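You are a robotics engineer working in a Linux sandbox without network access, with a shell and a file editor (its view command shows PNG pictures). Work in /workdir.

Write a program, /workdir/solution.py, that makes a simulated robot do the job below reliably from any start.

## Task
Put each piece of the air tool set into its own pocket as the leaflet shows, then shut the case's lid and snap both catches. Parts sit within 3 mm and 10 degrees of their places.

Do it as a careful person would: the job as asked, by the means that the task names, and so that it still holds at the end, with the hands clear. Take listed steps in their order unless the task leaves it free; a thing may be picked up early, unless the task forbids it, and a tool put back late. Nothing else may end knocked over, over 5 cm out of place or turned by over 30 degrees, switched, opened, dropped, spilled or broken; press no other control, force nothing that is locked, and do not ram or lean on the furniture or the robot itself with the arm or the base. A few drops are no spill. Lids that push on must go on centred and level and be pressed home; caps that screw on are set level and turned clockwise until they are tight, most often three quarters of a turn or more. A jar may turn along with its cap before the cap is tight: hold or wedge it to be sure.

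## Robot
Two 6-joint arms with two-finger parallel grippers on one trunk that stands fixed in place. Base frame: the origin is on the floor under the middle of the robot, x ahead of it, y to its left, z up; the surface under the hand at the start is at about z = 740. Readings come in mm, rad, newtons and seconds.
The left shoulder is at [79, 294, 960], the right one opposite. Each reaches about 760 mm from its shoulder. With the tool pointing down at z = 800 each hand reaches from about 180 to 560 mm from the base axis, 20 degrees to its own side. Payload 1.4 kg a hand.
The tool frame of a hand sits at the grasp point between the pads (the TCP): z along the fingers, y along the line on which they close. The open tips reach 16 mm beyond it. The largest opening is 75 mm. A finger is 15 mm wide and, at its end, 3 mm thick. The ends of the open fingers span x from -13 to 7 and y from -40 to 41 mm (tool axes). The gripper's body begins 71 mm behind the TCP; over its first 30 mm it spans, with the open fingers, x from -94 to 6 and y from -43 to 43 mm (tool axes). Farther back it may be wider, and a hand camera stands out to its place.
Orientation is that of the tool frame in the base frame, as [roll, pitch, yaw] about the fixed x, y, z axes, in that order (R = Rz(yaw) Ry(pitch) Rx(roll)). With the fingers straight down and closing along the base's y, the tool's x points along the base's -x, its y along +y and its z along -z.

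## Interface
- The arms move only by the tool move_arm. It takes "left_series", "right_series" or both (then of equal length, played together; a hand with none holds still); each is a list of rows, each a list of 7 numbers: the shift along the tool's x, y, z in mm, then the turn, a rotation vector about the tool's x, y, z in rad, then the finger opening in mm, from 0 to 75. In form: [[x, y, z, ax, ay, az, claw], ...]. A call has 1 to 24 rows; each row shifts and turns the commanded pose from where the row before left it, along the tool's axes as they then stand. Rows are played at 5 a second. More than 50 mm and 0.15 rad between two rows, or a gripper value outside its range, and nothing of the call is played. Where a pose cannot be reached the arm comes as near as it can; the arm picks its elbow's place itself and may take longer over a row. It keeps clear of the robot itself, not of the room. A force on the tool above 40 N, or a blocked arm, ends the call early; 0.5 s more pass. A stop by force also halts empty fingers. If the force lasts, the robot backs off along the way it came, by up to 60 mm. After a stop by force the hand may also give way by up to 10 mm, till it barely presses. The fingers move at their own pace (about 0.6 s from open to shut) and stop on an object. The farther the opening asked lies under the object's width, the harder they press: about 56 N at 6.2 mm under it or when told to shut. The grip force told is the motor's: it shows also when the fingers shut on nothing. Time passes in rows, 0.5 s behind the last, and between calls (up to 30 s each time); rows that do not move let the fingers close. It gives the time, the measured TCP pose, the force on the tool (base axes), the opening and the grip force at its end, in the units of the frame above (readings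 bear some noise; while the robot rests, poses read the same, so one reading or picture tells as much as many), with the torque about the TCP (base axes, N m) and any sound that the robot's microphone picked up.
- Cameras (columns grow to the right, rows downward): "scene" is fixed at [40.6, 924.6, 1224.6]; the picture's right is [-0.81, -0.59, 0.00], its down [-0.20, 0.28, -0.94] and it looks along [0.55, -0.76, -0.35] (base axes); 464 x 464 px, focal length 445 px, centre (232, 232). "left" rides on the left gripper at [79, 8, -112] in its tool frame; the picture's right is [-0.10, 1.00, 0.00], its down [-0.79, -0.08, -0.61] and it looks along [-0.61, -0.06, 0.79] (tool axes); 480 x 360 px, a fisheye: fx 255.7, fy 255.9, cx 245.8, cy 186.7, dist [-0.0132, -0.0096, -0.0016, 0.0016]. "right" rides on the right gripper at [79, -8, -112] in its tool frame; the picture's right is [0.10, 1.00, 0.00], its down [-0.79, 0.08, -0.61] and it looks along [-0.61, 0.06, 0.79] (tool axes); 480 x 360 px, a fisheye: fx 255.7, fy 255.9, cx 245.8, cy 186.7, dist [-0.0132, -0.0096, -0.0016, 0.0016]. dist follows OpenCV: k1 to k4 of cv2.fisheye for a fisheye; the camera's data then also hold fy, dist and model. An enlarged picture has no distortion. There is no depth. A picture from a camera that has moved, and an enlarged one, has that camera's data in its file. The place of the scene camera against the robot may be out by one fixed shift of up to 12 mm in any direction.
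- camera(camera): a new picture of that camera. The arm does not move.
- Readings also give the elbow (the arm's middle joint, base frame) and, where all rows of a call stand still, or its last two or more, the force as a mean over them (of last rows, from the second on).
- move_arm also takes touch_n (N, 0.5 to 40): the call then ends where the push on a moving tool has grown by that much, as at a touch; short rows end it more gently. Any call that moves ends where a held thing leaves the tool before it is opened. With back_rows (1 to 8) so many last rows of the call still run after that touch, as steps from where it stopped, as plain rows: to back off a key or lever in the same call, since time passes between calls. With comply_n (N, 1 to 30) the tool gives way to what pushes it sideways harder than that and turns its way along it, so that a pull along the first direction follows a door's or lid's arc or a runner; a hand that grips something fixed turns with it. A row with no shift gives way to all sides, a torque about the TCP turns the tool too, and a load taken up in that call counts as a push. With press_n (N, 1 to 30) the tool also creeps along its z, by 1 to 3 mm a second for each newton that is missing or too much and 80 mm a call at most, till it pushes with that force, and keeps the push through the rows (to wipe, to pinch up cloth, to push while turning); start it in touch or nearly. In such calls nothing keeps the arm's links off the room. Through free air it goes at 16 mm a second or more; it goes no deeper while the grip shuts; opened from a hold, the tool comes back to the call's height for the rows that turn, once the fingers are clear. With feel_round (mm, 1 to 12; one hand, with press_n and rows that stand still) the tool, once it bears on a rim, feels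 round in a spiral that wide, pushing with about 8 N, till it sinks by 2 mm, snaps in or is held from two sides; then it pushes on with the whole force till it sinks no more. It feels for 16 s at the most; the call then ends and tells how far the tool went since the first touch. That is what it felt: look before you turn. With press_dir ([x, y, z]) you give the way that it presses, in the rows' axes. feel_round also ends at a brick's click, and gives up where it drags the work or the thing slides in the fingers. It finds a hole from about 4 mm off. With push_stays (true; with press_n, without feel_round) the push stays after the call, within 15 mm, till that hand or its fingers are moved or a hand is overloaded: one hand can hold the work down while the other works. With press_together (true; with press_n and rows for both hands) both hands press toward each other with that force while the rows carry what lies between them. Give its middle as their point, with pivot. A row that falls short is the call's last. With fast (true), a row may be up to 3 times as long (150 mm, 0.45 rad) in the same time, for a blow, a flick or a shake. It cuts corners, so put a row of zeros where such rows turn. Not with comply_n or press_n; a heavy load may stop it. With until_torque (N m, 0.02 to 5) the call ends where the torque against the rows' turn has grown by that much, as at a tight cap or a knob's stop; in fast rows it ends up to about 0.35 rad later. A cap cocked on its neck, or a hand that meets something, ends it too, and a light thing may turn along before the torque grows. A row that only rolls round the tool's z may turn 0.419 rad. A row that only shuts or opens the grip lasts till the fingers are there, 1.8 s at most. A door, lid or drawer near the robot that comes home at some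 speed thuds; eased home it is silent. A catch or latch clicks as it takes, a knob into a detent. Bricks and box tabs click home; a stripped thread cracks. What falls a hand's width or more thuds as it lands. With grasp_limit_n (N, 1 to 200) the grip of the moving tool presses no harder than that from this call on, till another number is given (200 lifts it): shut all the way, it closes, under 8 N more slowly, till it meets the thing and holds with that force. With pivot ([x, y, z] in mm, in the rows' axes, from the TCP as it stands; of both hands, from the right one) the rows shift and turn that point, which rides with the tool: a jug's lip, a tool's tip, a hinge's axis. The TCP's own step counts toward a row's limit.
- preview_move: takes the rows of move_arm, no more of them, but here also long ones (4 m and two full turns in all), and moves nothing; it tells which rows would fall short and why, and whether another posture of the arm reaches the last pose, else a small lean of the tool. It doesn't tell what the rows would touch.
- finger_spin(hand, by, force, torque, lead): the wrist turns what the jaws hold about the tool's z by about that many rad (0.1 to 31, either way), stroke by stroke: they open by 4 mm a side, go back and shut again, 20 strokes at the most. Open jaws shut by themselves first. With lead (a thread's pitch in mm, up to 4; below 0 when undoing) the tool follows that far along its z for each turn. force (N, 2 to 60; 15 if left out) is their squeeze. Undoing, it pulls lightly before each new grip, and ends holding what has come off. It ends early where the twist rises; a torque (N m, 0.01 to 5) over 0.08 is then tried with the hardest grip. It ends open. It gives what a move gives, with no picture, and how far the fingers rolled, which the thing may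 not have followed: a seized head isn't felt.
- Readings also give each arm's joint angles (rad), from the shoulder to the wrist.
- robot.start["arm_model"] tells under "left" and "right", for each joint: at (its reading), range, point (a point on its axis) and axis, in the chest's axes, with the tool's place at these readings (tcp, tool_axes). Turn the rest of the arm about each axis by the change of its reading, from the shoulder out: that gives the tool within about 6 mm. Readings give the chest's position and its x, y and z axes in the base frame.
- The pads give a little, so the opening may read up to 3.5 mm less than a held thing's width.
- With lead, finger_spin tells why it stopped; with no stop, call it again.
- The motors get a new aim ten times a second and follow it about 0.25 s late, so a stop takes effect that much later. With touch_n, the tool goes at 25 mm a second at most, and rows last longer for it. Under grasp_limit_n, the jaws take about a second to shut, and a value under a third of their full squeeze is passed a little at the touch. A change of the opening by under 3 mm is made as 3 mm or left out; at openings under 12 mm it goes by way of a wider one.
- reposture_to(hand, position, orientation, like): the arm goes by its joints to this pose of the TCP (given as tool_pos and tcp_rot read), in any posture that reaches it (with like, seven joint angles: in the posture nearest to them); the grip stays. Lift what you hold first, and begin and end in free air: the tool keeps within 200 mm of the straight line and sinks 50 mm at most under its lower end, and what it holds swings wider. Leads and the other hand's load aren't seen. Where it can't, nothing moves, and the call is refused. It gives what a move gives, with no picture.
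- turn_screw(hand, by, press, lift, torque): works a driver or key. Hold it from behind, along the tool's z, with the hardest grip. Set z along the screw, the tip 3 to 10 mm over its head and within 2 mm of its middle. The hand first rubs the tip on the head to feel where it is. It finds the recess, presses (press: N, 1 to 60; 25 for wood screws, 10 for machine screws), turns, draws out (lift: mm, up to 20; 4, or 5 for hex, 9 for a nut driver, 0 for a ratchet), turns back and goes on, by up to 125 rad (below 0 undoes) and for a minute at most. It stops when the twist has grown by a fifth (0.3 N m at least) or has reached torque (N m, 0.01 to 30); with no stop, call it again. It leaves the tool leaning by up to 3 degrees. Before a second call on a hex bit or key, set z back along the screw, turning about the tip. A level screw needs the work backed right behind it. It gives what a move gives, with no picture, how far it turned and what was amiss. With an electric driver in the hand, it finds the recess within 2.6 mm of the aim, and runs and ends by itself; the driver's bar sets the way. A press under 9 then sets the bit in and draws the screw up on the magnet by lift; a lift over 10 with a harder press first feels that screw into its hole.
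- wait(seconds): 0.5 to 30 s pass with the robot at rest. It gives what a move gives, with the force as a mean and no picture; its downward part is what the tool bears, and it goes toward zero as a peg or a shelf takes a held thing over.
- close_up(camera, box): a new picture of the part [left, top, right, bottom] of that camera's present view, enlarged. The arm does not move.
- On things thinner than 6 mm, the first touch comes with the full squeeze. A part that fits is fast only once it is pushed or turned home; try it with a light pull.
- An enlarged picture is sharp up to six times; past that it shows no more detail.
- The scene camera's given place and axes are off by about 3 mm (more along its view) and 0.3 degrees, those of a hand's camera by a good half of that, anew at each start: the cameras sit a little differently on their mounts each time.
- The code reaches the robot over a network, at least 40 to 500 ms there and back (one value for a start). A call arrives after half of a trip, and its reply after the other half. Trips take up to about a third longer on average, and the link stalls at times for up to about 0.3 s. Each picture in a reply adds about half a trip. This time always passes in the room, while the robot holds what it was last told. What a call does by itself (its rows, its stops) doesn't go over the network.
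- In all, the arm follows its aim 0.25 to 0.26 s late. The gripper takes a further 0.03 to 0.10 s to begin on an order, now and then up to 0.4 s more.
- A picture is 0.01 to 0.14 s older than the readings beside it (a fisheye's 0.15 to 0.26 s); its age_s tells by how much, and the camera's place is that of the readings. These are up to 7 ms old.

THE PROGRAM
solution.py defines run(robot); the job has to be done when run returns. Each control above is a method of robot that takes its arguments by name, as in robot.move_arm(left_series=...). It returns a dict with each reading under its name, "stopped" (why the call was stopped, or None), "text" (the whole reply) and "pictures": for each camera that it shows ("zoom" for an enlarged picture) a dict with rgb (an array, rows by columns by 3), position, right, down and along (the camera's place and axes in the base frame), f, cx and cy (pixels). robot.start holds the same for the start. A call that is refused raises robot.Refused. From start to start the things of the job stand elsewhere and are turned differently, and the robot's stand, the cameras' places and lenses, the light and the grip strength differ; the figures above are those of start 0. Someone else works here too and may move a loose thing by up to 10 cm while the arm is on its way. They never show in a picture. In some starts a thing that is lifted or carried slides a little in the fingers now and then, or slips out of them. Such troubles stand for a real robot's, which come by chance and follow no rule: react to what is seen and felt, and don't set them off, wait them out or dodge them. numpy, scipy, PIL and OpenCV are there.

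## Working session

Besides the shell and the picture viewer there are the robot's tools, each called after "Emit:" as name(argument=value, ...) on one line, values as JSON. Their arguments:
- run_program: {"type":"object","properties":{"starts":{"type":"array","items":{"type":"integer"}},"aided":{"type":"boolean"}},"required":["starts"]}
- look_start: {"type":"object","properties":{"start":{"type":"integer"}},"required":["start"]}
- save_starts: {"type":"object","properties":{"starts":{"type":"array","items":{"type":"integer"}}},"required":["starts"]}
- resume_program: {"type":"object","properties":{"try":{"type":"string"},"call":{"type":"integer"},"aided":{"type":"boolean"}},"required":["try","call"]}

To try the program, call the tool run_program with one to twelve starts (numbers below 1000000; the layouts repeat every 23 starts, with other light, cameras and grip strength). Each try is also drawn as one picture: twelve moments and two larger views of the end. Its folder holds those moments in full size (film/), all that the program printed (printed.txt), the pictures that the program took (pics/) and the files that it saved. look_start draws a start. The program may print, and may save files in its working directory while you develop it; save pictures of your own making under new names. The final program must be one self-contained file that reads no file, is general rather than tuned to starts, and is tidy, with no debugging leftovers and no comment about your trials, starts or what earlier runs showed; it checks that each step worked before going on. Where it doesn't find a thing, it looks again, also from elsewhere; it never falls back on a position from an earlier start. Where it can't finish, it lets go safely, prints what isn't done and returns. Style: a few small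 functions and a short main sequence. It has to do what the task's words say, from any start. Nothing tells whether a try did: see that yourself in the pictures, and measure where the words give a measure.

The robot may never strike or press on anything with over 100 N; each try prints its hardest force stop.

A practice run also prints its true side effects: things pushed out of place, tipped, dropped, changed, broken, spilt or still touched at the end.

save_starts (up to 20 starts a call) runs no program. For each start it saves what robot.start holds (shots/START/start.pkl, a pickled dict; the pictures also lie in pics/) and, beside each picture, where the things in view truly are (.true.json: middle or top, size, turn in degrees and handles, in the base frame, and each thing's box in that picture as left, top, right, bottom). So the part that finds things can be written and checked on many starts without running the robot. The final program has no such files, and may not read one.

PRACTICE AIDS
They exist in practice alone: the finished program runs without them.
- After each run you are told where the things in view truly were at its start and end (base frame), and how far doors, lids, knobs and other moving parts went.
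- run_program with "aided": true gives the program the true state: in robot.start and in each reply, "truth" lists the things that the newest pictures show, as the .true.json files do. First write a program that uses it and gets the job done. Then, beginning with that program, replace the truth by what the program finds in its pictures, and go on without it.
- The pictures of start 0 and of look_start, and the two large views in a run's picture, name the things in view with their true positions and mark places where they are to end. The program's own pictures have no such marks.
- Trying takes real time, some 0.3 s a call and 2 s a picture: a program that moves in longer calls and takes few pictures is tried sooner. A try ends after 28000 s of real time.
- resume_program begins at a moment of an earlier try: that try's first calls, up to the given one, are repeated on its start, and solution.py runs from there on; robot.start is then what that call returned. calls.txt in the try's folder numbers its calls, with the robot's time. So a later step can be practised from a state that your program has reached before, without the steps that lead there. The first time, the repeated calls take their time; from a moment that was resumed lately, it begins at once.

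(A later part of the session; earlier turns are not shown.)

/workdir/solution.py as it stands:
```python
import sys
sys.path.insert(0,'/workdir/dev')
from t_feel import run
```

```bash
cd /workdir; cat runs/017_start0/notes.txt | grep -E "RES|fix|PICK|Err" | cut -c1-200; grep -m4 "pic" runs/017_start0/notes.txt
```

```text
[69] PICK steel nipple right [ 528.5 -215.3  760.4] z0 -0.14 yaw -33 pitch 0 w 16.40 t 132.10
[79] fix [ 1.5 -0.1 -2.5]
[83] RES 0 [-3.1 -0.7  0.3] tilt 0.28 slid [ 0.   0.2  0.5 -0.1 -0.5  3.2] [-3.4 -1.   6.3] TRUE [-25. -34.  21.] yaw -58 tilt 2 case 
[89] RES 1 [-0.8  0.4 -9.7] tilt 0.12 slid [ 1.9 -2.4 -1.5 -1.9 -1.5  2.5] [1.3 1.2 0.7] TRUE [-23. -33.  11.] yaw -58 tilt 2 case 
[95] RES 2 [ 3.1 -0.4 -0. ] tilt 0.93 slid [ 0.9 -1.1 -0.8 -0.7 -0.7  1.3] [-2.3 -1.6  3.2] TRUE [-19. -34.  20.] yaw -58 tilt 3 case 
[99] RES 0 [-1.2  0.7 -9.8] tilt 0.16 slid [ 1.1 -1.3 -0.5 -1.2 -1.2  3.6] [2.9 1.4 3.9] TRUE [-23. -32.  11.] yaw -57 tilt 2 case 
[105] RES 1 [-0.8  0.3 -9.7] tilt 0.35 slid [ 1.8 -2.1 -1.4 -1.6 -1.5  3.6] [-3.3 -0.6  0.7] TRUE [-23. -33.  11.] yaw -58 tilt 2 case 
[111] RES 2 [-0.6  0.9 -9.4] tilt 0.21 slid [ 4.1 -5.4 -0.7 -6.6 -4.8  3.1] [-4.1 -1.7  0.4] TRUE [-22. -32.  11.] yaw -57 tilt 2 case 
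[115] RES 0 [-1.  -0.8 -9.8] tilt 0.14 slid [ 4.4 -5.8 -1.5 -6.1 -4.5  3.9] [-0.2 -0.3  3.8] TRUE [-23. -34.  11.] yaw -58 tilt 2 case 
[121] RES 1 [-0.4  0.4 -9.8] tilt 0.31 slid [ 5.1 -6.6 -3.1 -5.8 -4.2  5.3] [-2.4 -2.   0.5] TRUE [-22. -33.  11.] yaw -57 tilt 2 case 
[127] RES 2 [ -0.8   0.9 -10. ] tilt 0.51 slid [ 5.1 -6.6 -3.  -5.5 -4.1  5.4] [-3.2 -1.3  0.7] TRUE [-23. -32.  11.] yaw -57 tilt 2 case 
[131] RES 0 [ -1.4  -0.3 -10. ] tilt 0.22 slid [ 5.2 -6.6 -2.9 -5.6 -4.2  5.2] [0.1 0.8 3.7] TRUE [-23. -33.  11.] yaw -57 tilt 2 case 
[137] RES 1 [ 1.5  0.6 -0.4] tilt 0.54 slid [ 5.1 -6.7 -2.8 -5.8 -4.2  5.2] [-2.8 -2.7  5. ] TRUE [-21. -33.  20.] yaw -57 tilt 2 case 
[143] RES 2 [ 1.7  1.4 -0.3] tilt 0.69 slid [ 5.3 -7.  -3.4 -5.7 -4.1  5. ] [-5.1 -2.   4.6] TRUE [-20. -32.  20.] yaw -57 tilt 2 case 
[147] RES 0 [ -1.1   0.2 -10. ] tilt 0.09 slid [ 5.1 -6.7 -3.3 -5.4 -3.8  4.8] [-3.  -1.6  3.3] TRUE [-23. -33.  11.] yaw -57 tilt 2 case 
[153] RES 1 [ -0.2   0.8 -10. ] tilt 0.30 slid [ 5.2 -7.  -3.5 -5.5 -3.9  4.5] [-1.7 -2.   1.2] TRUE [-22. -32.  11.] yaw -57 tilt 2 case 
[159] RES 2 [ -0.2   0.8 -10. ] tilt 0.44 slid [ 5.3 -7.  -3.6 -5.5 -3.9  4.2] [-4.6 -2.5  1.2] TRUE [-22. -32.  11.] yaw -57 tilt 2 case 
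[163] RES 0 [ -0.5   0.5 -10. ] tilt 0.17 slid [ 5.5 -7.2 -4.  -5.2 -3.8  4.4] [-2.6 -1.9  3. ] TRUE [-22. -33.  11.] yaw -57 tilt 2 case 
[169] RES 1 [ 1.8  1.  -0.4] tilt 0.55 slid [ 5.6 -7.3 -4.  -5.4 -4.   5. ] [-3.3 -2.2  4.6] TRUE [-20. -32.  20.] yaw -57 tilt 2 case 
[175] RES 2 [  0.2  -0.2 -10. ] tilt 0.16 slid [ 5.6 -7.1 -3.9 -5.1 -3.9  5.1] [-2.3 -2.1  2.4] TRUE [-22. -33.  11.] yaw -57 tilt 2 case 
[179] RES 0 [ -0.6  -0.  -10.1] tilt 0.10 slid [ 5.2 -6.8 -3.3 -5.4 -3.9  5.4] [-0.1 -0.2  3.8] TRUE [-22. -33.  11.] yaw -57 tilt 1 case 
[185] RES 1 [ 1.1  0.5 -0.5] tilt 0.43 slid [ 5.3 -6.9 -3.2 -5.5 -4.1  4.9] [-2.1 -0.6  6.4] TRUE [-21. -33.  20.] yaw -57 tilt 2 case 
[191] RES 2 [ 1.7  2.4 -0.4] tilt 0.79 slid [  8.  -11.2   0.3 -14.7  -9.7   4.7] [-4.2 -3.2  4.8] TRUE [-20. -31.  20.] yaw -57 tilt 2 case 
[195] RES 0 [ 1.4  0.3 -0.5] tilt 0.18 slid [ 5.4 -7.  -3.3 -5.4 -4.2  4.8] [1.9 1.  8.4] TRUE [-21. -33.  20.] yaw -57 tilt 2 case 
[201] RES 1 [ -0.2   0.8 -10.1] tilt 0.12 slid [ 4.1 -6.3 -2.3 -5.3 -3.8 -6.6] [-2.8 -1.3  2.2] TRUE [-22. -32.  11.] yaw -57 tilt 1 case 
[207] RES 2 [ 2.1  3.3 -0.3] tilt 0.86 slid [ 5.1 -7.4 -3.7 -5.4 -4.2 -9. ] [-2.3 -1.6  4.6] TRUE [-20. -30.  20.] yaw -57 tilt 2 case 
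[69]   again pic 1 steel nipple (array([ 2. ,  3.9, -0. ]), -1)
[74]   load pic 2 met 0.90 n 1 gap 15.60 grip [-3.5 -0.1  1.9  0.2  0.1  1.4]
[76]   load pic 3 met 0.95 n 1 gap 15.60 grip [-5.   0.1  4.1  0.2  1.3  1.6]
[79]   load pic 4 met 0.79 n 1 gap 15.60 grip [-4.7  0.2  4.1  0.3  2.6  2.7]
```

```bash
cd /workdir; ls; wc -l src/*.py dev/*.py; cat build.py; cat src/a_base.py src/b_models.py
```

```text
build.py
dev
pics
runs
shots
solution.py
src
start0
tmp
    81 src/a_base.py
   248 src/b_models.py
   242 src/c_vision.py
   148 src/d_arm.py
   201 src/e_plan.py
    46 src/f_find.py
   109 src/g_grasp.py
   109 src/h_handle.py
    30 src/j_main.py
    44 dev/calib.py
    57 dev/casefit.py
    35 dev/data.py
    18 dev/det.py
    32 dev/fake.py
   100 dev/hook.py
   110 dev/lib.py
  1214 dev/main.py
    18 dev/offline.py
    67 dev/shapefit.py
    22 dev/t_a.py
    28 dev/t_data.py
    29 dev/t_feel.py
    13 dev/t_fric.py
    15 dev/t_lid.py
  3016 total
"""build.py final | build.py dev NAME (runs dev/NAME.py:run with logging)"""
import sys,glob
src=''.join(open(f).read() for f in sorted(glob.glob('/workdir/src/*.py'))).rstrip()+'\n'
open('/workdir/dev/main.py','w').write(src)
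if len(sys.argv)>1 and sys.argv[1]=='final': open('/workdir/solution.py','w').write(src)
elif len(sys.argv)>2:
    open('/workdir/solution.py','w').write(f"import sys\nsys.path.insert(0,'/workdir/dev')\nfrom {sys.argv[2]} import run\n")
print(src.count('\n'),'lines')
"""Pack the air tool set into its case, shut the lid and snap both catches.

Lengths are in mm. A pose is a 4 x 4 matrix, in the base frame unless its use says otherwise.
"""
import itertools
from dataclasses import dataclass, field, replace

import cv2
import numpy as np
from numpy.linalg import inv, norm
from scipy import fft
from scipy.ndimage import map_coordinates
from scipy.optimize import least_squares
from scipy.spatial import ConvexHull
from scipy.spatial.transform import Rotation

TABLE = 740.0
X, Y, Z = np.eye(3)


class Trouble(Exception):
    """A step did not go as planned."""


# ---------------------------------------------------------------- geometry

def pose(shift=(0, 0, 0), turn=(0, 0, 0)):
    """A pose from a shift and a rotation vector in radians."""
    T = np.eye(4)
    T[:3, :3] = cv2.Rodrigues(np.array(turn, float))[0]
    T[:3, 3] = shift
    return T


def turned(axis, degrees):
    return pose(turn=axis * np.radians(degrees))


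def apply(T, points):
    return np.asarray(points, float) @ T[:3, :3].T + T[:3, 3]


def twist(T):
    """The shift and the rotation vector of a pose, as six numbers."""
    return np.r_[T[:3, 3], cv2.Rodrigues(T[:3, :3])[0].ravel()]


def blend(A, B, share):
    """The pose that share of the straight way from A to B."""
    step = twist(inv(A) @ B) * share
    return A @ pose(step[:3], step[3:])


def distance(A, B):
    return norm(A[:3, 3] - B[:3, 3])


def heading(T):
    return np.degrees(np.arctan2(T[1, 0], T[0, 0]))


def tilt(T):
    return np.degrees(np.arccos(np.clip(T[2, 2], -1, 1)))


def unit(vectors):
    return vectors / (norm(vectors, axis=-1, keepdims=True) + 1e-12)


def ramp(value, low, high):
    return np.clip((value - low) / (high - low), 0, 1)


def hand(point, yaw=0, pitch=0):
    """A tool pose with level jaws. Pitch 0 points the fingers down, a negative one tips them toward the yaw."""
    return pose(point) @ turned(Z, yaw) @ turned(Y, 180 + pitch)


def raised(T, height):
    return pose(Z * height) @ T


# ---------------------------------------------------------------- shapes of the gripper, the case and the parts

BLACK, BLUE, BRASS, GREY, HOLE = range(5)


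def circle(radius, centre=(0, 0), sides=32, first=0, last=360):
    angles = np.radians(np.linspace(first, last, sides, endpoint=last - first < 360))
    return centre + radius * np.c_[np.cos(angles), np.sin(angles)]


def prism(outline, low, high):
    return np.array([(x, y, z) for x, y in outline for z in (low, high)])


def block(xs, ys, zs):
    return np.array(list(itertools.product(xs, ys, zs)), float)


def post(radius, low, high, top_radius=None, sides=32):
    """An upright cylinder or cone."""
    ends = (radius, low), (top_radius or radius, high)
    return np.array([(x, y, z) for r, z in ends for x, y in circle(r, sides=sides)])


def rod(radius, start, end, height, yaw=0):
    """A lying cylinder that runs outward along the yaw."""
    return apply(raised(turned(Z, yaw), height) @ turned(Y, 90), post(radius, start, end, sides=24))


def rounded(solid, radius):
    """A solid grown by a ball."""
    points = (solid[:, None] + radius * unit(block(*[(-1, 0, 1)] * 3))).reshape(-1, 3)
    return points[ConvexHull(points).vertices]


def skin(solid, step):
    """Points spread over the surface of a convex solid."""
    points = []
    for corners in solid[ConvexHull(solid).simplices]:
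        n = int(norm(corners - np.roll(corners, 1, 0), axis=1).max() / step) + 1
        points += [np.array([i, j, n - i - j]) @ corners / n for i in range(n + 1) for j in range(n + 1 - i)]
    points = np.array(points)
    return np.vstack([solid, points[np.unique(np.round(points / step), axis=0, return_index=True)[1]]])


class Shape:
    """A thing made of coloured convex solids."""

    def __init__(self, *pieces):
        self.colours = np.array([colour for colour, _ in pieces])
        self.solids = [solid for _, solid in pieces]
        self.points = np.vstack(self.solids)
        self.low, self.high = self.points.min(0), self.points.max(0)
        self.middle = (self.low + self.high) / 2
        planes = [np.unique(ConvexHull(solid).equations.round(4), axis=0) for solid in self.solids]
        self.planes = np.vstack(planes)
        self.firsts = np.cumsum([0] + [len(p) for p in planes[:-1]])

    def apart(self, points):
        """Roughly how far the nearest of the points lies outside."""
        return np.maximum.reduceat(points @ self.planes[:, :3].T + self.planes[:, 3], self.firsts, axis=1).min()

    def cast(self, eye, targets):
        """The first solid on each ray (-1 for none) and its depth, which is 1 at the target."""
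        along = (targets - eye) @ self.planes[:, :3].T + 1e-9
        cut = -(self.planes[:, :3] @ eye + self.planes[:, 3]) / along
        enter = np.maximum.reduceat(np.where(along < 0, cut, 0), self.firsts, axis=1)
        leave = np.minimum.reduceat(np.where(along > 0, cut, np.inf), self.firsts, axis=1)
        depth = np.where(enter < leave, enter, np.inf)
        return np.where(np.isfinite(depth.min(1)), depth.argmin(1), -1), depth.min(1)

    def edges(self, eye):
        """Points, tangents and outward normals of the outlines and colour borders that show from the eye."""
        sight = unit(self.middle - eye)
        across = np.linalg.svd(sight[None])[2][1:].T
        step = norm(self.high - self.low) / 70
        points, tangents, normals, owners = [], [], [], []
        for index, solid in enumerate(self.solids):
            flat = (solid - eye) @ across / ((solid - eye) @ sight)[:, None] * norm(self.middle - eye)
            loop = cv2.convexHull(flat.astype(np.float32), returnPoints=False).ravel()
            loop = np.r_[loop, loop[0]]
            run = np.r_[0, np.cumsum(norm(np.diff(flat[loop], axis=0), axis=1))]
            at = np.interp(np.arange(step / 2, run[-1], step), run, np.arange(len(loop)))
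            a, b = solid[loop[at.astype(int)]], solid[loop[at.astype(int) + 1]]
            normal = unit(np.cross(b - a, a - eye))
            points.append(a + (b - a) * (at % 1)[:, None])
            tangents.append(unit(b - a))
            normals.append(normal * np.sign(np.sum(normal * (a - solid.mean(0)), 1))[:, None])
            owners.append(np.full(len(at), index))
        points, tangents, normals, owners = map(np.concatenate, (points, tangents, normals, owners))
        inside, outside = (self.cast(eye, points + normals * side)[0] for side in (-0.25, 0.5))
        shows = (inside == owners) & ((outside < 0) | (self.colours[outside] != self.colours[owners]))
        return points[shows], tangents[shows], normals[shows]


# The gripper, in the tool frame. The finger is the one on the +y side, with the jaws shut.
FINGER = [np.vstack([block(xs, (0, thick), [z]) for xs, thick, z in levels]) for levels in (
    (((-6.5, 4.7), 2.2, 16), ((-18.5, 5.3), 4, 4), ((-33, 5.5), 7, -12)),
    (((-33, 5.5), 7, -12), ((-55, 6), 17, -37)),
    (((-55, 6), 17, -37), ((-94, 6), 23.5, -52), ((-94, 6), 23.5, -71)))]
PALM = [block((-96, 6), (-43, 43), (-92, -71)), block((-96, -76), (-15, 15), (-110, -90)),
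        block((-72, -16), (-28, 28), (-200, -90)), block((-16, 75), (-14, 14), (-129, -117)),
        apply(pose((79, 0, -112)) @ turned(Y, -37.7), block((-11, 11), (-21, 21), (-22, 0)))]
FINGER_SKIN = np.vstack([skin(solid, step) for solid, step in zip(FINGER, (4, 8, 12))])
PALM_SKIN = np.vstack([skin(solid, 14) for solid in PALM])
WRIST_SKIN = np.vstack([skin(solid, 25) for solid in (rod(31, 0, 93, -74), block((-40, 32), (-36, 36), (-45, 32)))])


def both_fingers(points, gap):
    return [(points + Y * gap / 2) * (1, side, 1) for side in (1, -1)]


# The case, in its own frame: the origin is the middle of the foam's top, x points to the hinge and y to the left.
FOAM_HEIGHT = 24.0
HINGE = pose((94, 0, 0))
LID_OPEN = 108.0
CATCHES = [pose((-91, y, -15)) for y in (85, -85)]
FOAM_OUTLINES = [np.array(outline, float) for outline in (
    [(81.8, 138), (81.8, -138), (-81.7, -138), (-81.7, 138)],
    [(68.6, 108.9), (68.6, 63.2), (64.6, 63.2), (64.6, 0.4), (49, 0.4), (49, 63.2), (45, 63.2), (45, 68.7),
     (5.6, 80.3), (-8.6, 104.1), (-8.6, 127.2), (53.7, 113.5)],
    [(35.4, 66.2), (35.4, 16.3), (16.6, 16.3), (16.6, 31.8), (1.2, 31.8), (1.2, 50.7), (16.6, 50.7), (16.6, 66.2)],
    [(-8.3, 53.8), (-8.3, 19.3), (-27.2, 19.3), (-27.2, 34.9), (-42.6, 34.9), (-42.6, 53.8)],
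    [(-20.2, 123.1), (-20.2, 73.3), (-39.1, 73.3), (-39.1, 123.1)],
    [(-51.4, 128.1), (-51.4, 17.3), (-71.7, 17.3), (-71.7, 128.1)],
    [*circle(26.2, (45.9, -37.8), 23, -164.6, 164.6), (-0.7, -30.8), (-0.7, -44.7)],
    circle(25.25, (45.8, -101.8)),
    *(circle(8.05, centre) for centre in ((-43.6, -1.8), (-24.6, -32.8), (-62.5, -32.8))),
    *(circle(12.75, (x, -71.85), 6) for x in (-11.7, -58.5)),
    *(circle(12.65, (x, -111.9)) for x in (-11.7, -58.5)))]

TRAY = Shape((BLACK, block((-87, 101), (-144, 144), (-FOAM_HEIGHT, 1))),
             *((BLACK, apply(catch, block((-33, 6), (-21, 21), (-9, 24)))) for catch in CATCHES))


def foam_edges():
    """Points, tangents and normals along the foam's edges; the normals point into the foam."""
    rows = []
    for index, outline in enumerate(FOAM_OUTLINES):
        inward = np.sign(cv2.contourArea(outline.astype(np.float32), True)) * (-1 if index else 1)
        for a, b in zip(outline, np.roll(outline, -1, 0)):
            n, (tx, ty) = int(norm(b - a) / 2) + 1, unit(b - a)
            rows += [[(*(a + (b - a) * (i + 0.5) / n), 0), (tx, ty, 0), (-ty * inward, tx * inward, 0)]
                     for i in range(n)]
    return tuple(np.array(rows).transpose(1, 0, 2))


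FOAM_EDGES = foam_edges()


def lid_frame(angle):
    """The lid in the case's frame; shut, it has the case's axes, with the origin on the hinge."""
    return HINGE @ turned(Y, angle)


class Kind:
    """A sort of part. Its frame has the case's axes once it is seated, and the origin level with its underside.

    seats are its places in the case, depth below the foam's top. It looks the same every period degrees (0 if round).
    """

    def __init__(self, name, seats, depth, period, grips, *pieces):
        self.name, self.period, self.grips, self.depth = name, period, grips, depth
        self.seats = [pose((*seat, -depth)) for seat in seats]
        self.shape = Shape(*pieces)
        self.radius = norm(self.shape.high - self.shape.low) / 2
        self.skin = np.vstack([skin(solid, 9)[::3] for solid in self.shape.solids])
        blocks = self.shape.solids if self.radius > 50 else [self.shape.points]
        self.boxes = [(solid.min(0), solid.max(0)) for solid in blocks]
        self.stances = [(pose(), period)]
        sizes = np.array([np.prod(np.sort(np.ptp(solid, axis=0))[1:]) for solid in self.shape.solids])
        self.areas = np.array([sizes[self.shape.colours == colour].sum() for colour in (BLACK, BLUE, BRASS)])


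def flats(spot, angles, width, cost=0, spare=13):
    """Grips across parallel sides, each as (frame, width, opening, cost).

    The frame lies between the fingertips with x along the closing line. Skewed ones serve where no other does.
    """
    return [(pose(spot) @ turned(Z, angle + skew), width, width + spare, cost + abs(skew) * 0.5)
            for angle in angles for skew in ((0, -11, 11, -22, 22) if width < 25 else (0,))]


def all_round(height, width, cost=0):
    return [(pose(Z * height) @ turned(Z, angle), width, width + 13, cost) for angle in range(0, 180, 10)]


def connector(*yaws):
    pieces = [(BLACK, rounded(block((-4.4, 4.4), (-4.4, 4.4), (3.85, 12.65)), 3.5))]
    for yaw in yaws:
        pieces += [(BLACK, rod(8.2, 5.5, 20.8, 8.25, yaw)), (BLUE, rod(7.95, 20.8, 24, 8.25, yaw)),
                   (HOLE, rod(3.75, 24, 24.05, 8.25, yaw))]
    return pieces


# In the leaflet's order.
KINDS = [
    Kind('straight connector', [(-29.65, 98.2)], 5, 180,
         flats((0, 0, 6.5), [0], 16.4) + flats((0, 0, 7), [90], 48)
         + flats((0, 13, 5), [0], 16.4, 3) + flats((0, -13, 5), [0], 16.4, 3), *connector(90, -90)),
    Kind('elbow connector', [(-17.75, 44.2)], 5, 360,
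         flats((-8, 0, 7), [0], 32) + flats((0, -8, 7), [90], 32)
         + flats((0, -19, 5), [0], 16.4, 3) + flats((-19, 0, 5), [90], 16.4, 3), *connector(-90, 180)),
    Kind('tee connector', [(26, 41.25)], 5, 360,
         flats((-8, 0, 7), [0], 32) + flats((0, 0, 7), [90], 48) + flats((-19, 0, 5), [90], 16.4, 3)
         + flats((0, -19, 5), [0], 16.4, 3) + flats((0, 19, 5), [0], 16.4, 3), *connector(90, -90, 180)),
    Kind('tire chuck', [(-61.55, 72.7)], 5, 360,
         flats((0, 0, 5), [0], 12) + flats((0, 18, 5), [0], 12, 3) + flats((0, -18, 5), [0], 12, 3),
         (BRASS, rod(9.1, 39.8, 54.2, 9, 90)), (GREY, rod(6, -36.8, 39.8, 9, 90)),
         (BLACK, rod(9.1, 36.8, 54.2, 9, -90))),
    Kind('blow gun', [(56.8, 64.2)], 5, 360,
         flats((-29, 41.7, 9), [75.7], 21.7, spare=9) + flats((0, -7, 7), [0], 13.6, 1),
         (BLUE, rounded(block((-6.9, 6.9), (3.5, 39.1), (3.5, 18.5)), 3.5)),
         (BLUE, rounded(prism([(-59.3, 42.1), (-59.3, 56.4), (0, 26), (0, 42.2)], 3.5, 18.5), 3.5)),
         (BLACK, prism([(-49.3, 17), (-48.3, 21.6), (-10.5, 5.1), (-10.5, 13.6)], 4.1, 17.9)),
         (GREY, rod(6.8, 0, 10.1, 11, -90)), (GREY, rod(3.9, 10.1, 50.3, 11, -90)),
         (GREY, np.vstack([rod(5.35, 50.3, 58.3, 11, -90), rod(2.8, 58.3, 61.8, 11, -90)]))),
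    Kind('steel nipple', [(-24.6, -32.8), (-62.5, -32.8), (-43.6, -1.8)], 8, 60,
         flats((0, 0, 11), [30, 90, 150], 16.4) + all_round(28, 10.7, 5),
         (GREY, post(7.15, 0, 11.1)), (GREY, post(9.5, 11.1, 20.7, sides=6)), (GREY, post(6, 20.7, 26.6)),
         (GREY, post(4, 26.6, 41)), (GREY, np.vstack([post(5.35, 33.1, 34.5), post(4, 31.3, 36.3)])),
         (BLACK, post(2.3, 41, 41.05))),
    Kind('tape roll', [(45.8, -101.8)], 5, 0, all_round(9, 48),
         (BRASS, post(24, 0, 1.3)), (GREY, post(22, 1.3, 16.7)), (BRASS, post(24, 16.7, 18)),
         (HOLE, post(12.4, 18, 18.05))),
    Kind('dial gauge', [(45.9, -37.8)], 8, 360, all_round(11, 50) + all_round(16, 50, 3),
         (BLACK, np.vstack([post(25, 1, 22.8), post(24.1, 0, 24)])), (GREY, post(21.85, 24, 24.05)),
         (BRASS, block((-36, -24.5), (-5.75, 5.75), (3.5, 15))), (BRASS, rod(4.9, 36, 46.3, 9.2, 180))),
    Kind('hex reducer', [(-11.7, -71.85), (-58.5, -71.85)], 8, 60,
         flats((0, 0, 7), [30, 90, 150], 20.6) + all_round(20, 13.2, 2),
         (BRASS, np.vstack([post(11.95, 0.9, 15.6, sides=6), post(10.75, 0, 16.8, sides=6)])),
         (BRASS, post(6.6, 15.6, 30)), (BLACK, post(3.85, 30, 30.05))),
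    Kind('quick coupler', [(-11.7, -111.9), (-58.5, -111.9)], 12, 0, all_round(22, 25.4) + all_round(31, 25.4, 3),
         (BRASS, post(11.35, 0, 20)), (GREY, np.vstack([post(12.7, 20, 40), post(10.5, 43, 44)])),
         (HOLE, post(5.9, 44, 44.05)))]


@dataclass(eq=False)
class Part:
    kind: Kind
    pose: np.ndarray = None     # None while its place is unknown
    seat: np.ndarray = None     # its pose in the case's frame, once it is packed

    @property
    def middle(self):
        return apply(self.pose, self.kind.shape.middle)
```

```bash
cd /workdir; cat src/c_vision.py src/d_arm.py
```

```text
# ---------------------------------------------------------------- pictures

class View:
    """A picture, the true pose of its camera and the things known to stand in the way, as (shape, pose)."""

    def __init__(self, picture, camera, screens=()):
        self.picture, self.screens = picture, list(screens)
        self.camera, self.eye = camera, camera[:3, 3]
        self.rgb = cv2.GaussianBlur(picture['rgb'].astype(np.float32), (0, 0), 0.7)
        self.size, self.wood = np.array(self.rgb.shape[1::-1]), table_colour(self.rgb)

    def project(self, points):
        """Pixel indices of points; those behind the camera fall far outside."""
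        lens = self.picture
        local = apply(inv(self.camera), points)
        flat = local[..., :2] / np.maximum(local[..., 2:], 1e-3)
        if 'dist' in lens:
            angle = np.arctan2(norm(local[..., :2], axis=-1), local[..., 2])[..., None]
            flat = unit(local[..., :2]) * angle * np.polyval([*lens['dist'][::-1], 1], angle ** 2)
        return flat * (lens['f'], lens.get('fy', lens['f'])) + (lens['cx'] - 0.5, lens['cy'] - 0.5)

    def shows(self, points, margin=0):
        """Which of the points lie in the picture with nothing known before them."""
        pixels = self.project(points)
        shown = ((pixels > margin) & (pixels < self.size - 1 - margin)).all(-1)
        for shape, T in self.screens:
            shown[shown] = shape.cast(apply(inv(T), self.eye), apply(inv(T), points[shown]))[1] > 0.99
        return shown

    def flatten(self, frame, reach, scale):
        """The picture laid on a frame's xy plane, rows along x, and where it is valid."""
        xs, ys = (np.arange(-int(r * scale), int(r * scale) + 1) / scale for r in reach)
        points = apply(frame, np.stack(np.broadcast_arrays(xs[:, None], ys, 0), -1))
        pixels = np.clip(self.project(points), -9, 9999).astype(np.float32)
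        spacing = norm(np.diff(pixels[len(xs) // 2, len(ys) // 2:][:2], axis=0))
        smooth = cv2.GaussianBlur(self.rgb, (0, 0), spacing * 0.35) if spacing > 1.8 else self.rgb
        image = cv2.remap(smooth, pixels, None, cv2.INTER_LINEAR, borderMode=cv2.BORDER_REPLICATE)
        seen = self.shows(points[::3, ::3].reshape(-1, 3)).reshape(points[::3, ::3].shape[:2])
        seen = seen.repeat(3, 0).repeat(3, 1)[:len(xs), :len(ys)].astype(np.uint8)
        return image, cv2.erode(seen, np.ones((5, 5))) > 0

    def edge_offsets(self, pixels, normals, span, white):
        """How far along each normal the best edge lies, in pixels, and how distinct it is.

        With white, only a rise to the foam's brightness counts as an edge.
        """
        steps = np.arange(-int(2 * span) - 4, int(2 * span) + 5) / 2
        spots = (pixels[:, None] + steps[:, None] * normals[:, None]).transpose(2, 0, 1)[::-1]
        line = np.stack([map_coordinates(self.rgb[..., c], spots, order=1, mode='nearest') for c in range(3)], -1)
        change, steps = line[:, 4:] - line[:, :-4], steps[2:-2]
        if white:
            level = np.percentile(line.min(2), 90)
            strength = change[..., 1] / (0.2 * level) * ramp(line[:, 4:].min(2) / level, 0.4, 0.6)
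        else:
            strength = norm(change, axis=2) / (0.12 * norm(line[:, 2:-2], axis=2) + 6)
        peaks = (strength[:, 1:-1] >= strength[:, 2:]) & (strength[:, 1:-1] >= strength[:, :-2])
        merit = peaks * np.tanh(strength[:, 1:-1] / 2) * np.exp(-0.7 * (steps[1:-1] / span) ** 2)
        rows, best = np.arange(len(pixels)), merit.argmax(1) + 1
        before, peak, after = (strength[rows, best + i] for i in (-1, 0, 1))
        offsets = steps[best] + np.clip(0.25 * (before - after) / np.minimum(before - 2 * peak + after, -1e-6), -1, 1)
        return offsets, ramp(peak, 0.3, 1) * (merit.max(1) > 0)


def fit(view, shape, guess, slack, spans=(2.5, 1.5, 1, 0.7, 0.5), yaw=0):
    """Refine the pose of a shape (None for the foam) on its edges; gives the pose and the share of edges met.

    slack is how far the guess may be off, in mm and degrees: along and about its own axes, turned by yaw.
    """
    centre = pose(shape.middle if shape else (0, 0, 0)) @ turned(Z, yaw)
    slack = np.r_[slack[:3], np.radians(slack[3:])]
    moved = lambda x: guess @ centre @ pose(x[:3] * slack[:3], x[3:] * slack[3:]) @ inv(centre)
    x, met = np.zeros(6), 0.0
    for span in spans:
        T = moved(x)
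        points, tangents, normals = shape.edges(apply(inv(T), view.eye)) if shape else FOAM_EDGES
        shown = view.shows(apply(T, points + normals), 4) & view.shows(apply(T, points - normals), 4)
        if shown.sum() < 25:
            return T, 0.0
        points, tangents, normals = points[shown], tangents[shown], normals[shown]
        pixels, ahead, beside = (view.project(apply(T, points + way * 0.1)) for way in (0, tangents, normals))
        across = unit(ahead - pixels)[:, ::-1] * (1, -1)
        across *= np.sign(np.sum(across * (beside - pixels), 1))[:, None]
        scale = np.median(norm(beside - pixels, axis=1)) * 10
        offsets, weights = view.edge_offsets(pixels, across, max(span * scale, 1.5), white=not shape)
        miss = lambda x: (np.sum((view.project(apply(moved(x), points)) - pixels) * across, 1) - offsets) / scale
        slopes = np.array([(miss(x + 0.01 * axis) - miss(x)) / 0.01 for axis in np.eye(6)]).T
        for _ in range(4):
            errors = miss(x)
            trust = slopes.T * weights / (1 + (3 * errors / span) ** 2) * 1500 / len(points)
            x = x - np.linalg.solve(trust @ slopes + np.eye(6), trust @ errors + x)
        met = np.mean(weights * (abs(miss(x)) < 0.3 + 0.6 / scale))
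    return moved(x), met


def spot_case(view, guess, reach, yaws, sizes):
    """Rough pose of the case, from the best match of the foam's pattern round the guess."""
    scale = 0.4
    image, seen = view.flatten(guess, np.add(reach, (150, 200)), scale)
    light = image.min(2)
    white = np.where(light > 0.8 * np.percentile(light[seen], 98), 1, -1).astype(np.float32) * seen
    matches = []
    for yaw, size in itertools.product(yaws, sizes):
        stamp = np.zeros((121, 161), np.float32)
        layers = [(FOAM_OUTLINES[0] * 1.15, -1), (FOAM_OUTLINES[0], 1)] + [(o, -1) for o in FOAM_OUTLINES[1:]]
        for outline, value in layers:
            corners = (outline @ turned(Z, yaw)[:2, :2].T * size * scale)[:, ::-1] + (80, 60)
            cv2.fillPoly(stamp, [np.round(corners * 8).astype(np.int32)], value, shift=3)
        _, score, _, (col, row) = cv2.minMaxLoc(cv2.matchTemplate(white, stamp / size, cv2.TM_CCORR))
        matches.append((score, yaw, size, *(np.array([row + 60.5, col + 80.5]) - np.array(white.shape) / 2) / scale))
    _, yaw, size, x, y = max(matches)
    T = guess @ pose((x, y, 0)) @ turned(Z, yaw)
    T[:3, 3] = view.eye + (T[:3, 3] - view.eye) / size
    return T


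def fit_case(view, guess, spans=(3, 2, 1, 0.7, 0.5)):
    return fit(view, None, guess, (20, 20, 20, 6, 6, 6), spans)


# ---------------------------------------------------------------- telling the parts from the table

STAMP = 105     # side of a template, in pixels


def table_colour(rgb):
    pixels = rgb[::4, ::4].reshape(-1, 3) + 1
    warm, red = np.log(pixels[:, 0] / pixels[:, 2]), np.log(pixels[:, 0] / pixels[:, 1])
    wooden = (warm > 0.15) & (warm < 0.8) & (red < 0.35) & (pixels[:, 0] > 70)
    return np.median(pixels[wooden] if wooden.sum() > 200 else pixels, 0)


def colour_maps(image, wood):
    """How black, blue, brassy and grey each pixel is, against the table's colour."""
    level = np.log((image + 8) / (wood + 8))
    warm = level[..., 0] - level[..., 2]
    blue, brass = ramp(-warm, 0.7, 1.1), ramp(warm, 0.2, 0.5)
    black = ramp(-level.mean(2), 0.65, 1) * (1 - blue) * (1 - brass)
    return np.dstack([black, blue, brass, ramp(-warm, 0.12, 0.28) * (1 - blue) * (1 - black)]).astype(np.float32)


def edge_map(image, full):
    """Edges as vectors at twice their angle, of length 1 from the contrast full on."""
    gx, gy = (cv2.Sobel(image, cv2.CV_32F, *order) / 8 for order in ((1, 0), (0, 1)))
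    cosine, sine = (np.einsum('ijk->ij', product) for product in (gx * gx - gy * gy, 2 * gx * gy))
    size = np.hypot(cosine, sine) + 1e-9
    return np.dstack([cosine, sine]) * (ramp(np.sqrt(size), full / 4, full) / size)[..., None]


def picture_maps(view, frame, reach, scale):
    """The four colour maps and the two edge maps of a square on a frame's plane."""
    image, seen = view.flatten(frame, (reach, reach), scale)
    return np.dstack([colour_maps(image, view.wood), edge_map(np.log(image + 15), 0.1)]) * seen[..., None]


def stamp(shape, T, eye, scale):
    """Weights that score picture_maps for a posed shape; T and the eye are in the maps' frame."""
    solids = [apply(T, solid) for solid in shape.solids]
    labels = np.full((STAMP, STAMP), 9, np.uint8)
    for i in np.argsort([-norm(solid.mean(0) - eye) for solid in solids]):
        flat = (eye + (solids[i] - eye) * eye[2] / (eye[2] - solids[i][:, 2:]))[:, 1::-1] * scale + STAMP // 2
        cv2.fillConvexPoly(labels, cv2.convexHull(np.round(flat * 8).astype(np.int32)), int(shape.colours[i]), shift=3)
    layers = (labels[..., None] == np.arange(5)).astype(np.float32)
    edges = edge_map(cv2.GaussianBlur(layers, (0, 0), 0.7), 0.3)
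    inner, outer = (cv2.dilate(np.float32(labels < 9), np.ones((size, size))) for size in (5, 13))
    rim = (outer - inner)[..., None] / np.sum(outer - inner)
    areas = np.sqrt(np.bincount(labels.ravel())[:4], dtype=np.float32)
    return np.dstack([layers[..., :4] / (areas * areas.sum() + 1) - rim, edges / np.sum(edges ** 2)]) / 2


def match(view, shape, poses, play):
    """The best (score, pose) among poses with a common middle, each free to slide level by play."""
    middle = apply(poses[0], shape.middle)
    frame = pose(middle)
    frame[:3, :3] = np.linalg.svd((middle - view.eye)[None])[2][::-1].T
    reach = norm(shape.high - shape.low) / 2 + 0.6 * play + 8
    scale = (STAMP // 2 + 0.01) / reach
    spectrum = fft.rfft2(picture_maps(view, frame, reach, scale), axes=(0, 1))
    shifts = fft.fftfreq(STAMP) * STAMP / scale
    allowed = np.hypot(shifts[:, None], shifts) <= play
    best = (0, poses[0])
    for T in poses:
        weights = fft.rfft2(stamp(shape, inv(frame) @ T, apply(inv(frame), view.eye), scale), axes=(0, 1))
        scores = fft.irfft2(np.einsum('ijk,ijk->ij', spectrum, weights.conj()), (STAMP, STAMP)) * allowed
        if scores.max() > best[0]:
            row, col = np.unravel_index(scores.argmax(), scores.shape)
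            ray = apply(frame, (shifts[row], shifts[col], 0)) - view.eye
            best = scores.max(), pose(view.eye + ray * (middle[2] - view.eye[2]) / ray[2] - middle) @ T
    return best


def resting_poses(kind, stance, period, spot, eye):
    """A kind's poses at every heading, in a stance on the table, where its middle shows at a spot of the table."""
    middle = apply(stance, kind.shape.middle)
    below = eye[:2] + (spot - eye[:2]) * (1 - middle[2] / (eye[2] - TABLE))
    return [pose((*below, TABLE)) @ turned(Z, yaw) @ pose(-middle * (1, 1, 0)) @ stance
            for yaw in np.arange(0, period or 1, min(20, 750 / kind.radius))]


def likely_spots(kind, amounts):
    """Peaks where black, blue, brass and edges (in cells of 3 mm) lie together in enough amounts for a kind."""
    sigma = 0.65 * kind.radius
    needs = np.r_[kind.areas, 30 * kind.radius]
    near = (cv2.GaussianBlur(amounts, (0, 0), sigma / 3) * 2 * np.pi * sigma ** 2 / (needs + 1))[..., needs > 60]
    peaks = near.prod(2) == cv2.dilate(near.prod(2), np.ones((int(sigma / 3) * 2 + 1,) * 2))
    return np.argwhere(peaks & (near.min(2) > 0.07)) * 3


def candidates(view, centre, reach, kinds, fallen=False):
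    """Where in a square of the table the kinds may lie, as (score, kind, pose, view)."""
    maps = picture_maps(view, pose((*centre[:2], TABLE)), reach, 1)
    amounts = cv2.blur(np.dstack([maps[..., :3], norm(maps[..., 4:], axis=2)]), (3, 3))[::3, ::3]
    found = []
    for kind in kinds:
        for spot in likely_spots(kind, amounts) + centre[:2] - reach:
            for stance, period in kind.stances if fallen else kind.stances[:1]:
                poses = resting_poses(kind, stance, period, spot, view.eye)
                score, T = match(view, kind.shape, poses, 0.5 * kind.radius + 6)
                if score > 0.25:
                    found.append((score, kind, T, view))
    return found


def overlap(a, b):
    """Whether two parts seem to lie in the same place."""
    return (a.kind.shape.apart(apply(inv(a.pose), [b.middle])) < 10
            or b.kind.shape.apart(apply(inv(b.pose), [a.middle])) < 10 or norm(a.middle - b.middle) < 25)


def identify(found, counts):
    """The parts that best explain the candidates, with no more of a kind than counts allows."""
    ranked, parts = [], []
    for score, kind, T, view in found:
        if score > 0.33:
            T, met = fit(view, kind.shape, T, (4, 4, 0.2, 0.3, 0.3, 10 if kind.period else 0.3))
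            if met > 0.45 and score + met > 1.05:
                ranked.append(((score + met) * (kind.areas.sum() + 100) ** 0.12, Part(kind, T)))
    for _, part in sorted(ranked, key=lambda entry: -entry[0]):
        if sum(p.kind is part.kind for p in parts) < counts[part.kind] and not any(overlap(part, p) for p in parts):
            parts.append(part)
    return parts


# ---------------------------------------------------------------- arms

JOINT_RANGE = np.array([(-2.5, 2.9), (-1.45, 1.97), (0.42, 2.95), (-1.45, 1.45), (0.15, 3.0), (-1.98, 1.98)])
SAG = np.radians([0, 0.7, 0.5, 6, -4, 0])                       # bend of each joint per unit of gravity_load
BACKLASH = np.radians([0.155, 0.05, 0.02, 0.03, 0.05, 0.05])    # half the play between a motor and its link
DRAG = np.radians([0.36, 0.6, 0.45, 0.32, 0.26, 0.3])           # how far a moving link trails its command
LEVER = np.array([450, 450, 350, 240, 170, 70])                 # mm that a joint moves the load per radian
WRIST = np.array([-44, 0, -166.3])                              # where the last two axes meet, in the tool frame


def gravity_load(q):
    forearm = q[1] + q[2] - np.pi / 2
    wrist = 0.153 * np.cos(forearm + q[3])
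    elbow = wrist + 0.456 * np.cos(forearm) + 0.112 * np.sin(forearm)
    return np.array([0, elbow + 0.828 * np.sin(q[1]), elbow, wrist, -0.078 * np.cos(q[4]), 0])


def camera_pose(picture):
    axes = np.c_[picture['right'], picture['down'], picture['along']]
    return pose(picture['position'], Rotation.from_matrix(axes).as_rotvec())


class Arm:
    """One arm with its gripper and camera. Joint angles q are true ones; only the motors' are read and commanded."""

    def __init__(self, robot, side):
        self.robot, self.side, self.sign = robot, side, 1 if side == 'left' else -1
        self.base = np.array([60, 300 * self.sign, 960.0])
        self.lens = robot.start['pictures'][side]
        self.given_mount = inv(self.read_pose(robot.start)) @ camera_pose(self.lens)
        self.errors = np.zeros(12)      # of the joints' zeros and of the camera's mount
        self.motors = self.inverse(self.read_pose(robot.start))
        self.command = self.motors.copy()
        self.play = np.zeros(6)
        self.gap, self.opening = robot.start[side + '_finger_gap'], 75.0
        self.load = None                # the part in the jaws
        self.grip = None                # its pose in the tool frame

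    def read_pose(self, reply):
        return pose(reply[self.side + '_tool_pos'],
                    Rotation.from_euler('xyz', reply[self.side + '_tcp_rot']).as_rotvec())

    def frames(self, q):
        """Frames of the elbow, the wrist and the tool."""
        shoulder = pose(self.base, Z * -self.sign * q[0]) @ pose(X * 20, Y * q[1])
        elbow = shoulder @ pose(Z * 264, Y * (q[2] - np.pi / 2))
        wrist = elbow @ pose((245, 0, 60), Y * (q[3] - np.pi / 2))
        flange = wrist @ pose(Z * -74, X * self.sign * (q[4] - np.pi / 2)) @ pose(turn=Z * self.sign * q[5])
        return elbow, wrist, flange @ turned(Y, 180) @ pose(-WRIST)

    def forward(self, q):
        return self.frames(q)[2]

    def inverse(self, T):
        """The joint angles of a tool pose, whatever their ranges; the arm is stretched where it falls short."""
        wrist = apply(T, WRIST) - self.base
        azimuth = np.arctan2(wrist[1], wrist[0])
        R = pose(turn=Z * -azimuth) @ T * (-1, 1, -1, 1)
        pitch, roll, spin = np.arctan2(R[0, 2], R[2, 2]), np.arcsin(-R[1, 2]), np.arctan2(R[1, 0], R[1, 1])
        out, up = np.hypot(*wrist[:2]) - 20 + 74 * np.sin(pitch), wrist[2] + 74 * np.cos(pitch)
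        upper, lower = 264, np.hypot(245, 60)
        bend = np.arccos(np.clip((out ** 2 + up ** 2 - upper ** 2 - lower ** 2) / (2 * upper * lower), -1, 1))
        shoulder = np.arctan2(out, up) - np.arctan2(lower * np.sin(bend), upper + lower * np.cos(bend))
        elbow = bend + np.arctan2(60, 245)
        return np.array([-self.sign * azimuth, shoulder, elbow, pitch + np.pi - shoulder - elbow,
                         np.pi / 2 + self.sign * roll, self.sign * spin])

    def motors_for(self, q):
        return q - self.errors[:6] - SAG * gravity_load(q)

    def room(self, q):
        """The least angle that any joint has left before its stop or the arm's full stretch."""
        motors = self.motors_for(q)
        return min(np.min(motors - JOINT_RANGE[:, 0]), np.min(JOINT_RANGE[:, 1] - motors), q[2] - JOINT_RANGE[2, 0])

    @property
    def bent(self):
        """The joint angles but for the errors of their zeros."""
        return self.motors + self.play + SAG * gravity_load(self.motors + self.errors[:6])

    @property
    def q(self):
        return self.bent + self.errors[:6]

    @property
    def tool(self):
        return self.forward(self.q)

    @property
    def mount(self):
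        return self.given_mount @ pose(self.errors[6:9], self.errors[9:])

    def run(self, commands, still=0, **options):
        """Play commanded motor angles, one a row. Gives why the move stopped early, or None."""
        poses = [self.forward(motors) for motors in (self.command, *commands)]
        rows = [twist(inv(a) @ b) for a, b in zip(poses, poses[1:])] + [np.zeros(6)] * still
        for first in range(0, len(rows), 24):
            series = [[*map(float, row), float(self.opening)] for row in rows[first:first + 24]]
            reply = self.robot.move_arm(**{self.side + '_series': series}, **options)
            if reply['stopped']:
                break
        before, self.motors = self.motors, self.inverse(self.read_pose(reply))
        self.gap, self.force = reply[self.side + '_finger_gap'], np.array(reply[self.side + '_force'])
        self.play = np.clip(self.play - (self.motors - before), -BACKLASH, BACKLASH)
        self.command = self.motors.copy() if reply['stopped'] else [self.command, *commands][-1]
        return reply['stopped']

    def follow(self, path, pace=35, **options):
        """Go through joint angles with a gentle start and end, in rows of at most pace mm that lead the friction."""
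        path = [self.q, *path]
        fine = np.vstack([np.linspace(a, b, 8, endpoint=False) for a, b in zip(path, path[1:])] + path[-1:])
        steps = np.array([twist(inv(a) @ b) for a, b in itertools.pairwise(map(self.forward, fine))])
        run = np.r_[0, np.cumsum(np.maximum(norm(steps[:, :3], axis=1), norm(steps[:, 3:], axis=1) * 320) / pace)]
        rows = np.arange(int(run[-1]) + 3)
        marks = np.cumsum(np.minimum(np.minimum(rows, rows[::-1]) + 1, 3))
        commands, last, lead = [], path[0], self.command - self.motors_for(path[0])
        for q in np.array([np.interp(marks * run[-1] / marks[-1], run, joint) for joint in fine.T]).T:
            last, lead = q, np.clip(lead + 3 * (q - last), -DRAG, DRAG)
            commands.append(self.motors_for(q) + lead)
        return self.run(commands, **options)

    def line(self, T, pace=15, **options):
        """Move the tool straight to a pose."""
        n = int(distance(self.tool, T) / 15) + 1
        return self.follow([self.inverse(blend(self.tool, T, (i + 1) / n)) for i in range(n)], pace, **options)

    def jaws(self, opening, **options):
        self.opening = float(np.clip(opening, 0, 75))
        return self.run([], still=3, **options)

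    def screens(self):
        """The gripper and its load, as things that block the camera's view."""
        solids = PALM[:1] + [finger for solid in FINGER for finger in both_fingers(solid, self.gap)]
        screens = [(Shape(*((BLACK, solid) for solid in solids)), self.tool)]
        return screens + ([(self.load.kind.shape, self.tool @ self.grip)] if self.load else [])

    def look(self, point=None, radius=0):
        """A picture: of the whole view, or enlarged round a point."""
        camera = self.tool @ self.mount
        if point is None:
            return View(self.robot.camera(camera=self.side)['pictures'][self.side], camera, self.screens())
        whole = View(self.lens, camera)
        half = np.clip(self.lens['f'] * np.arctan2(radius, norm(point - whole.eye)), 30, 150)
        middle = np.clip(whole.project(point), half, whole.size - half)
        box = [int(v) for v in np.r_[middle - half, middle + half]]
        return View(self.robot.close_up(camera=self.side, box=box)['pictures']['zoom'], camera, self.screens())
```

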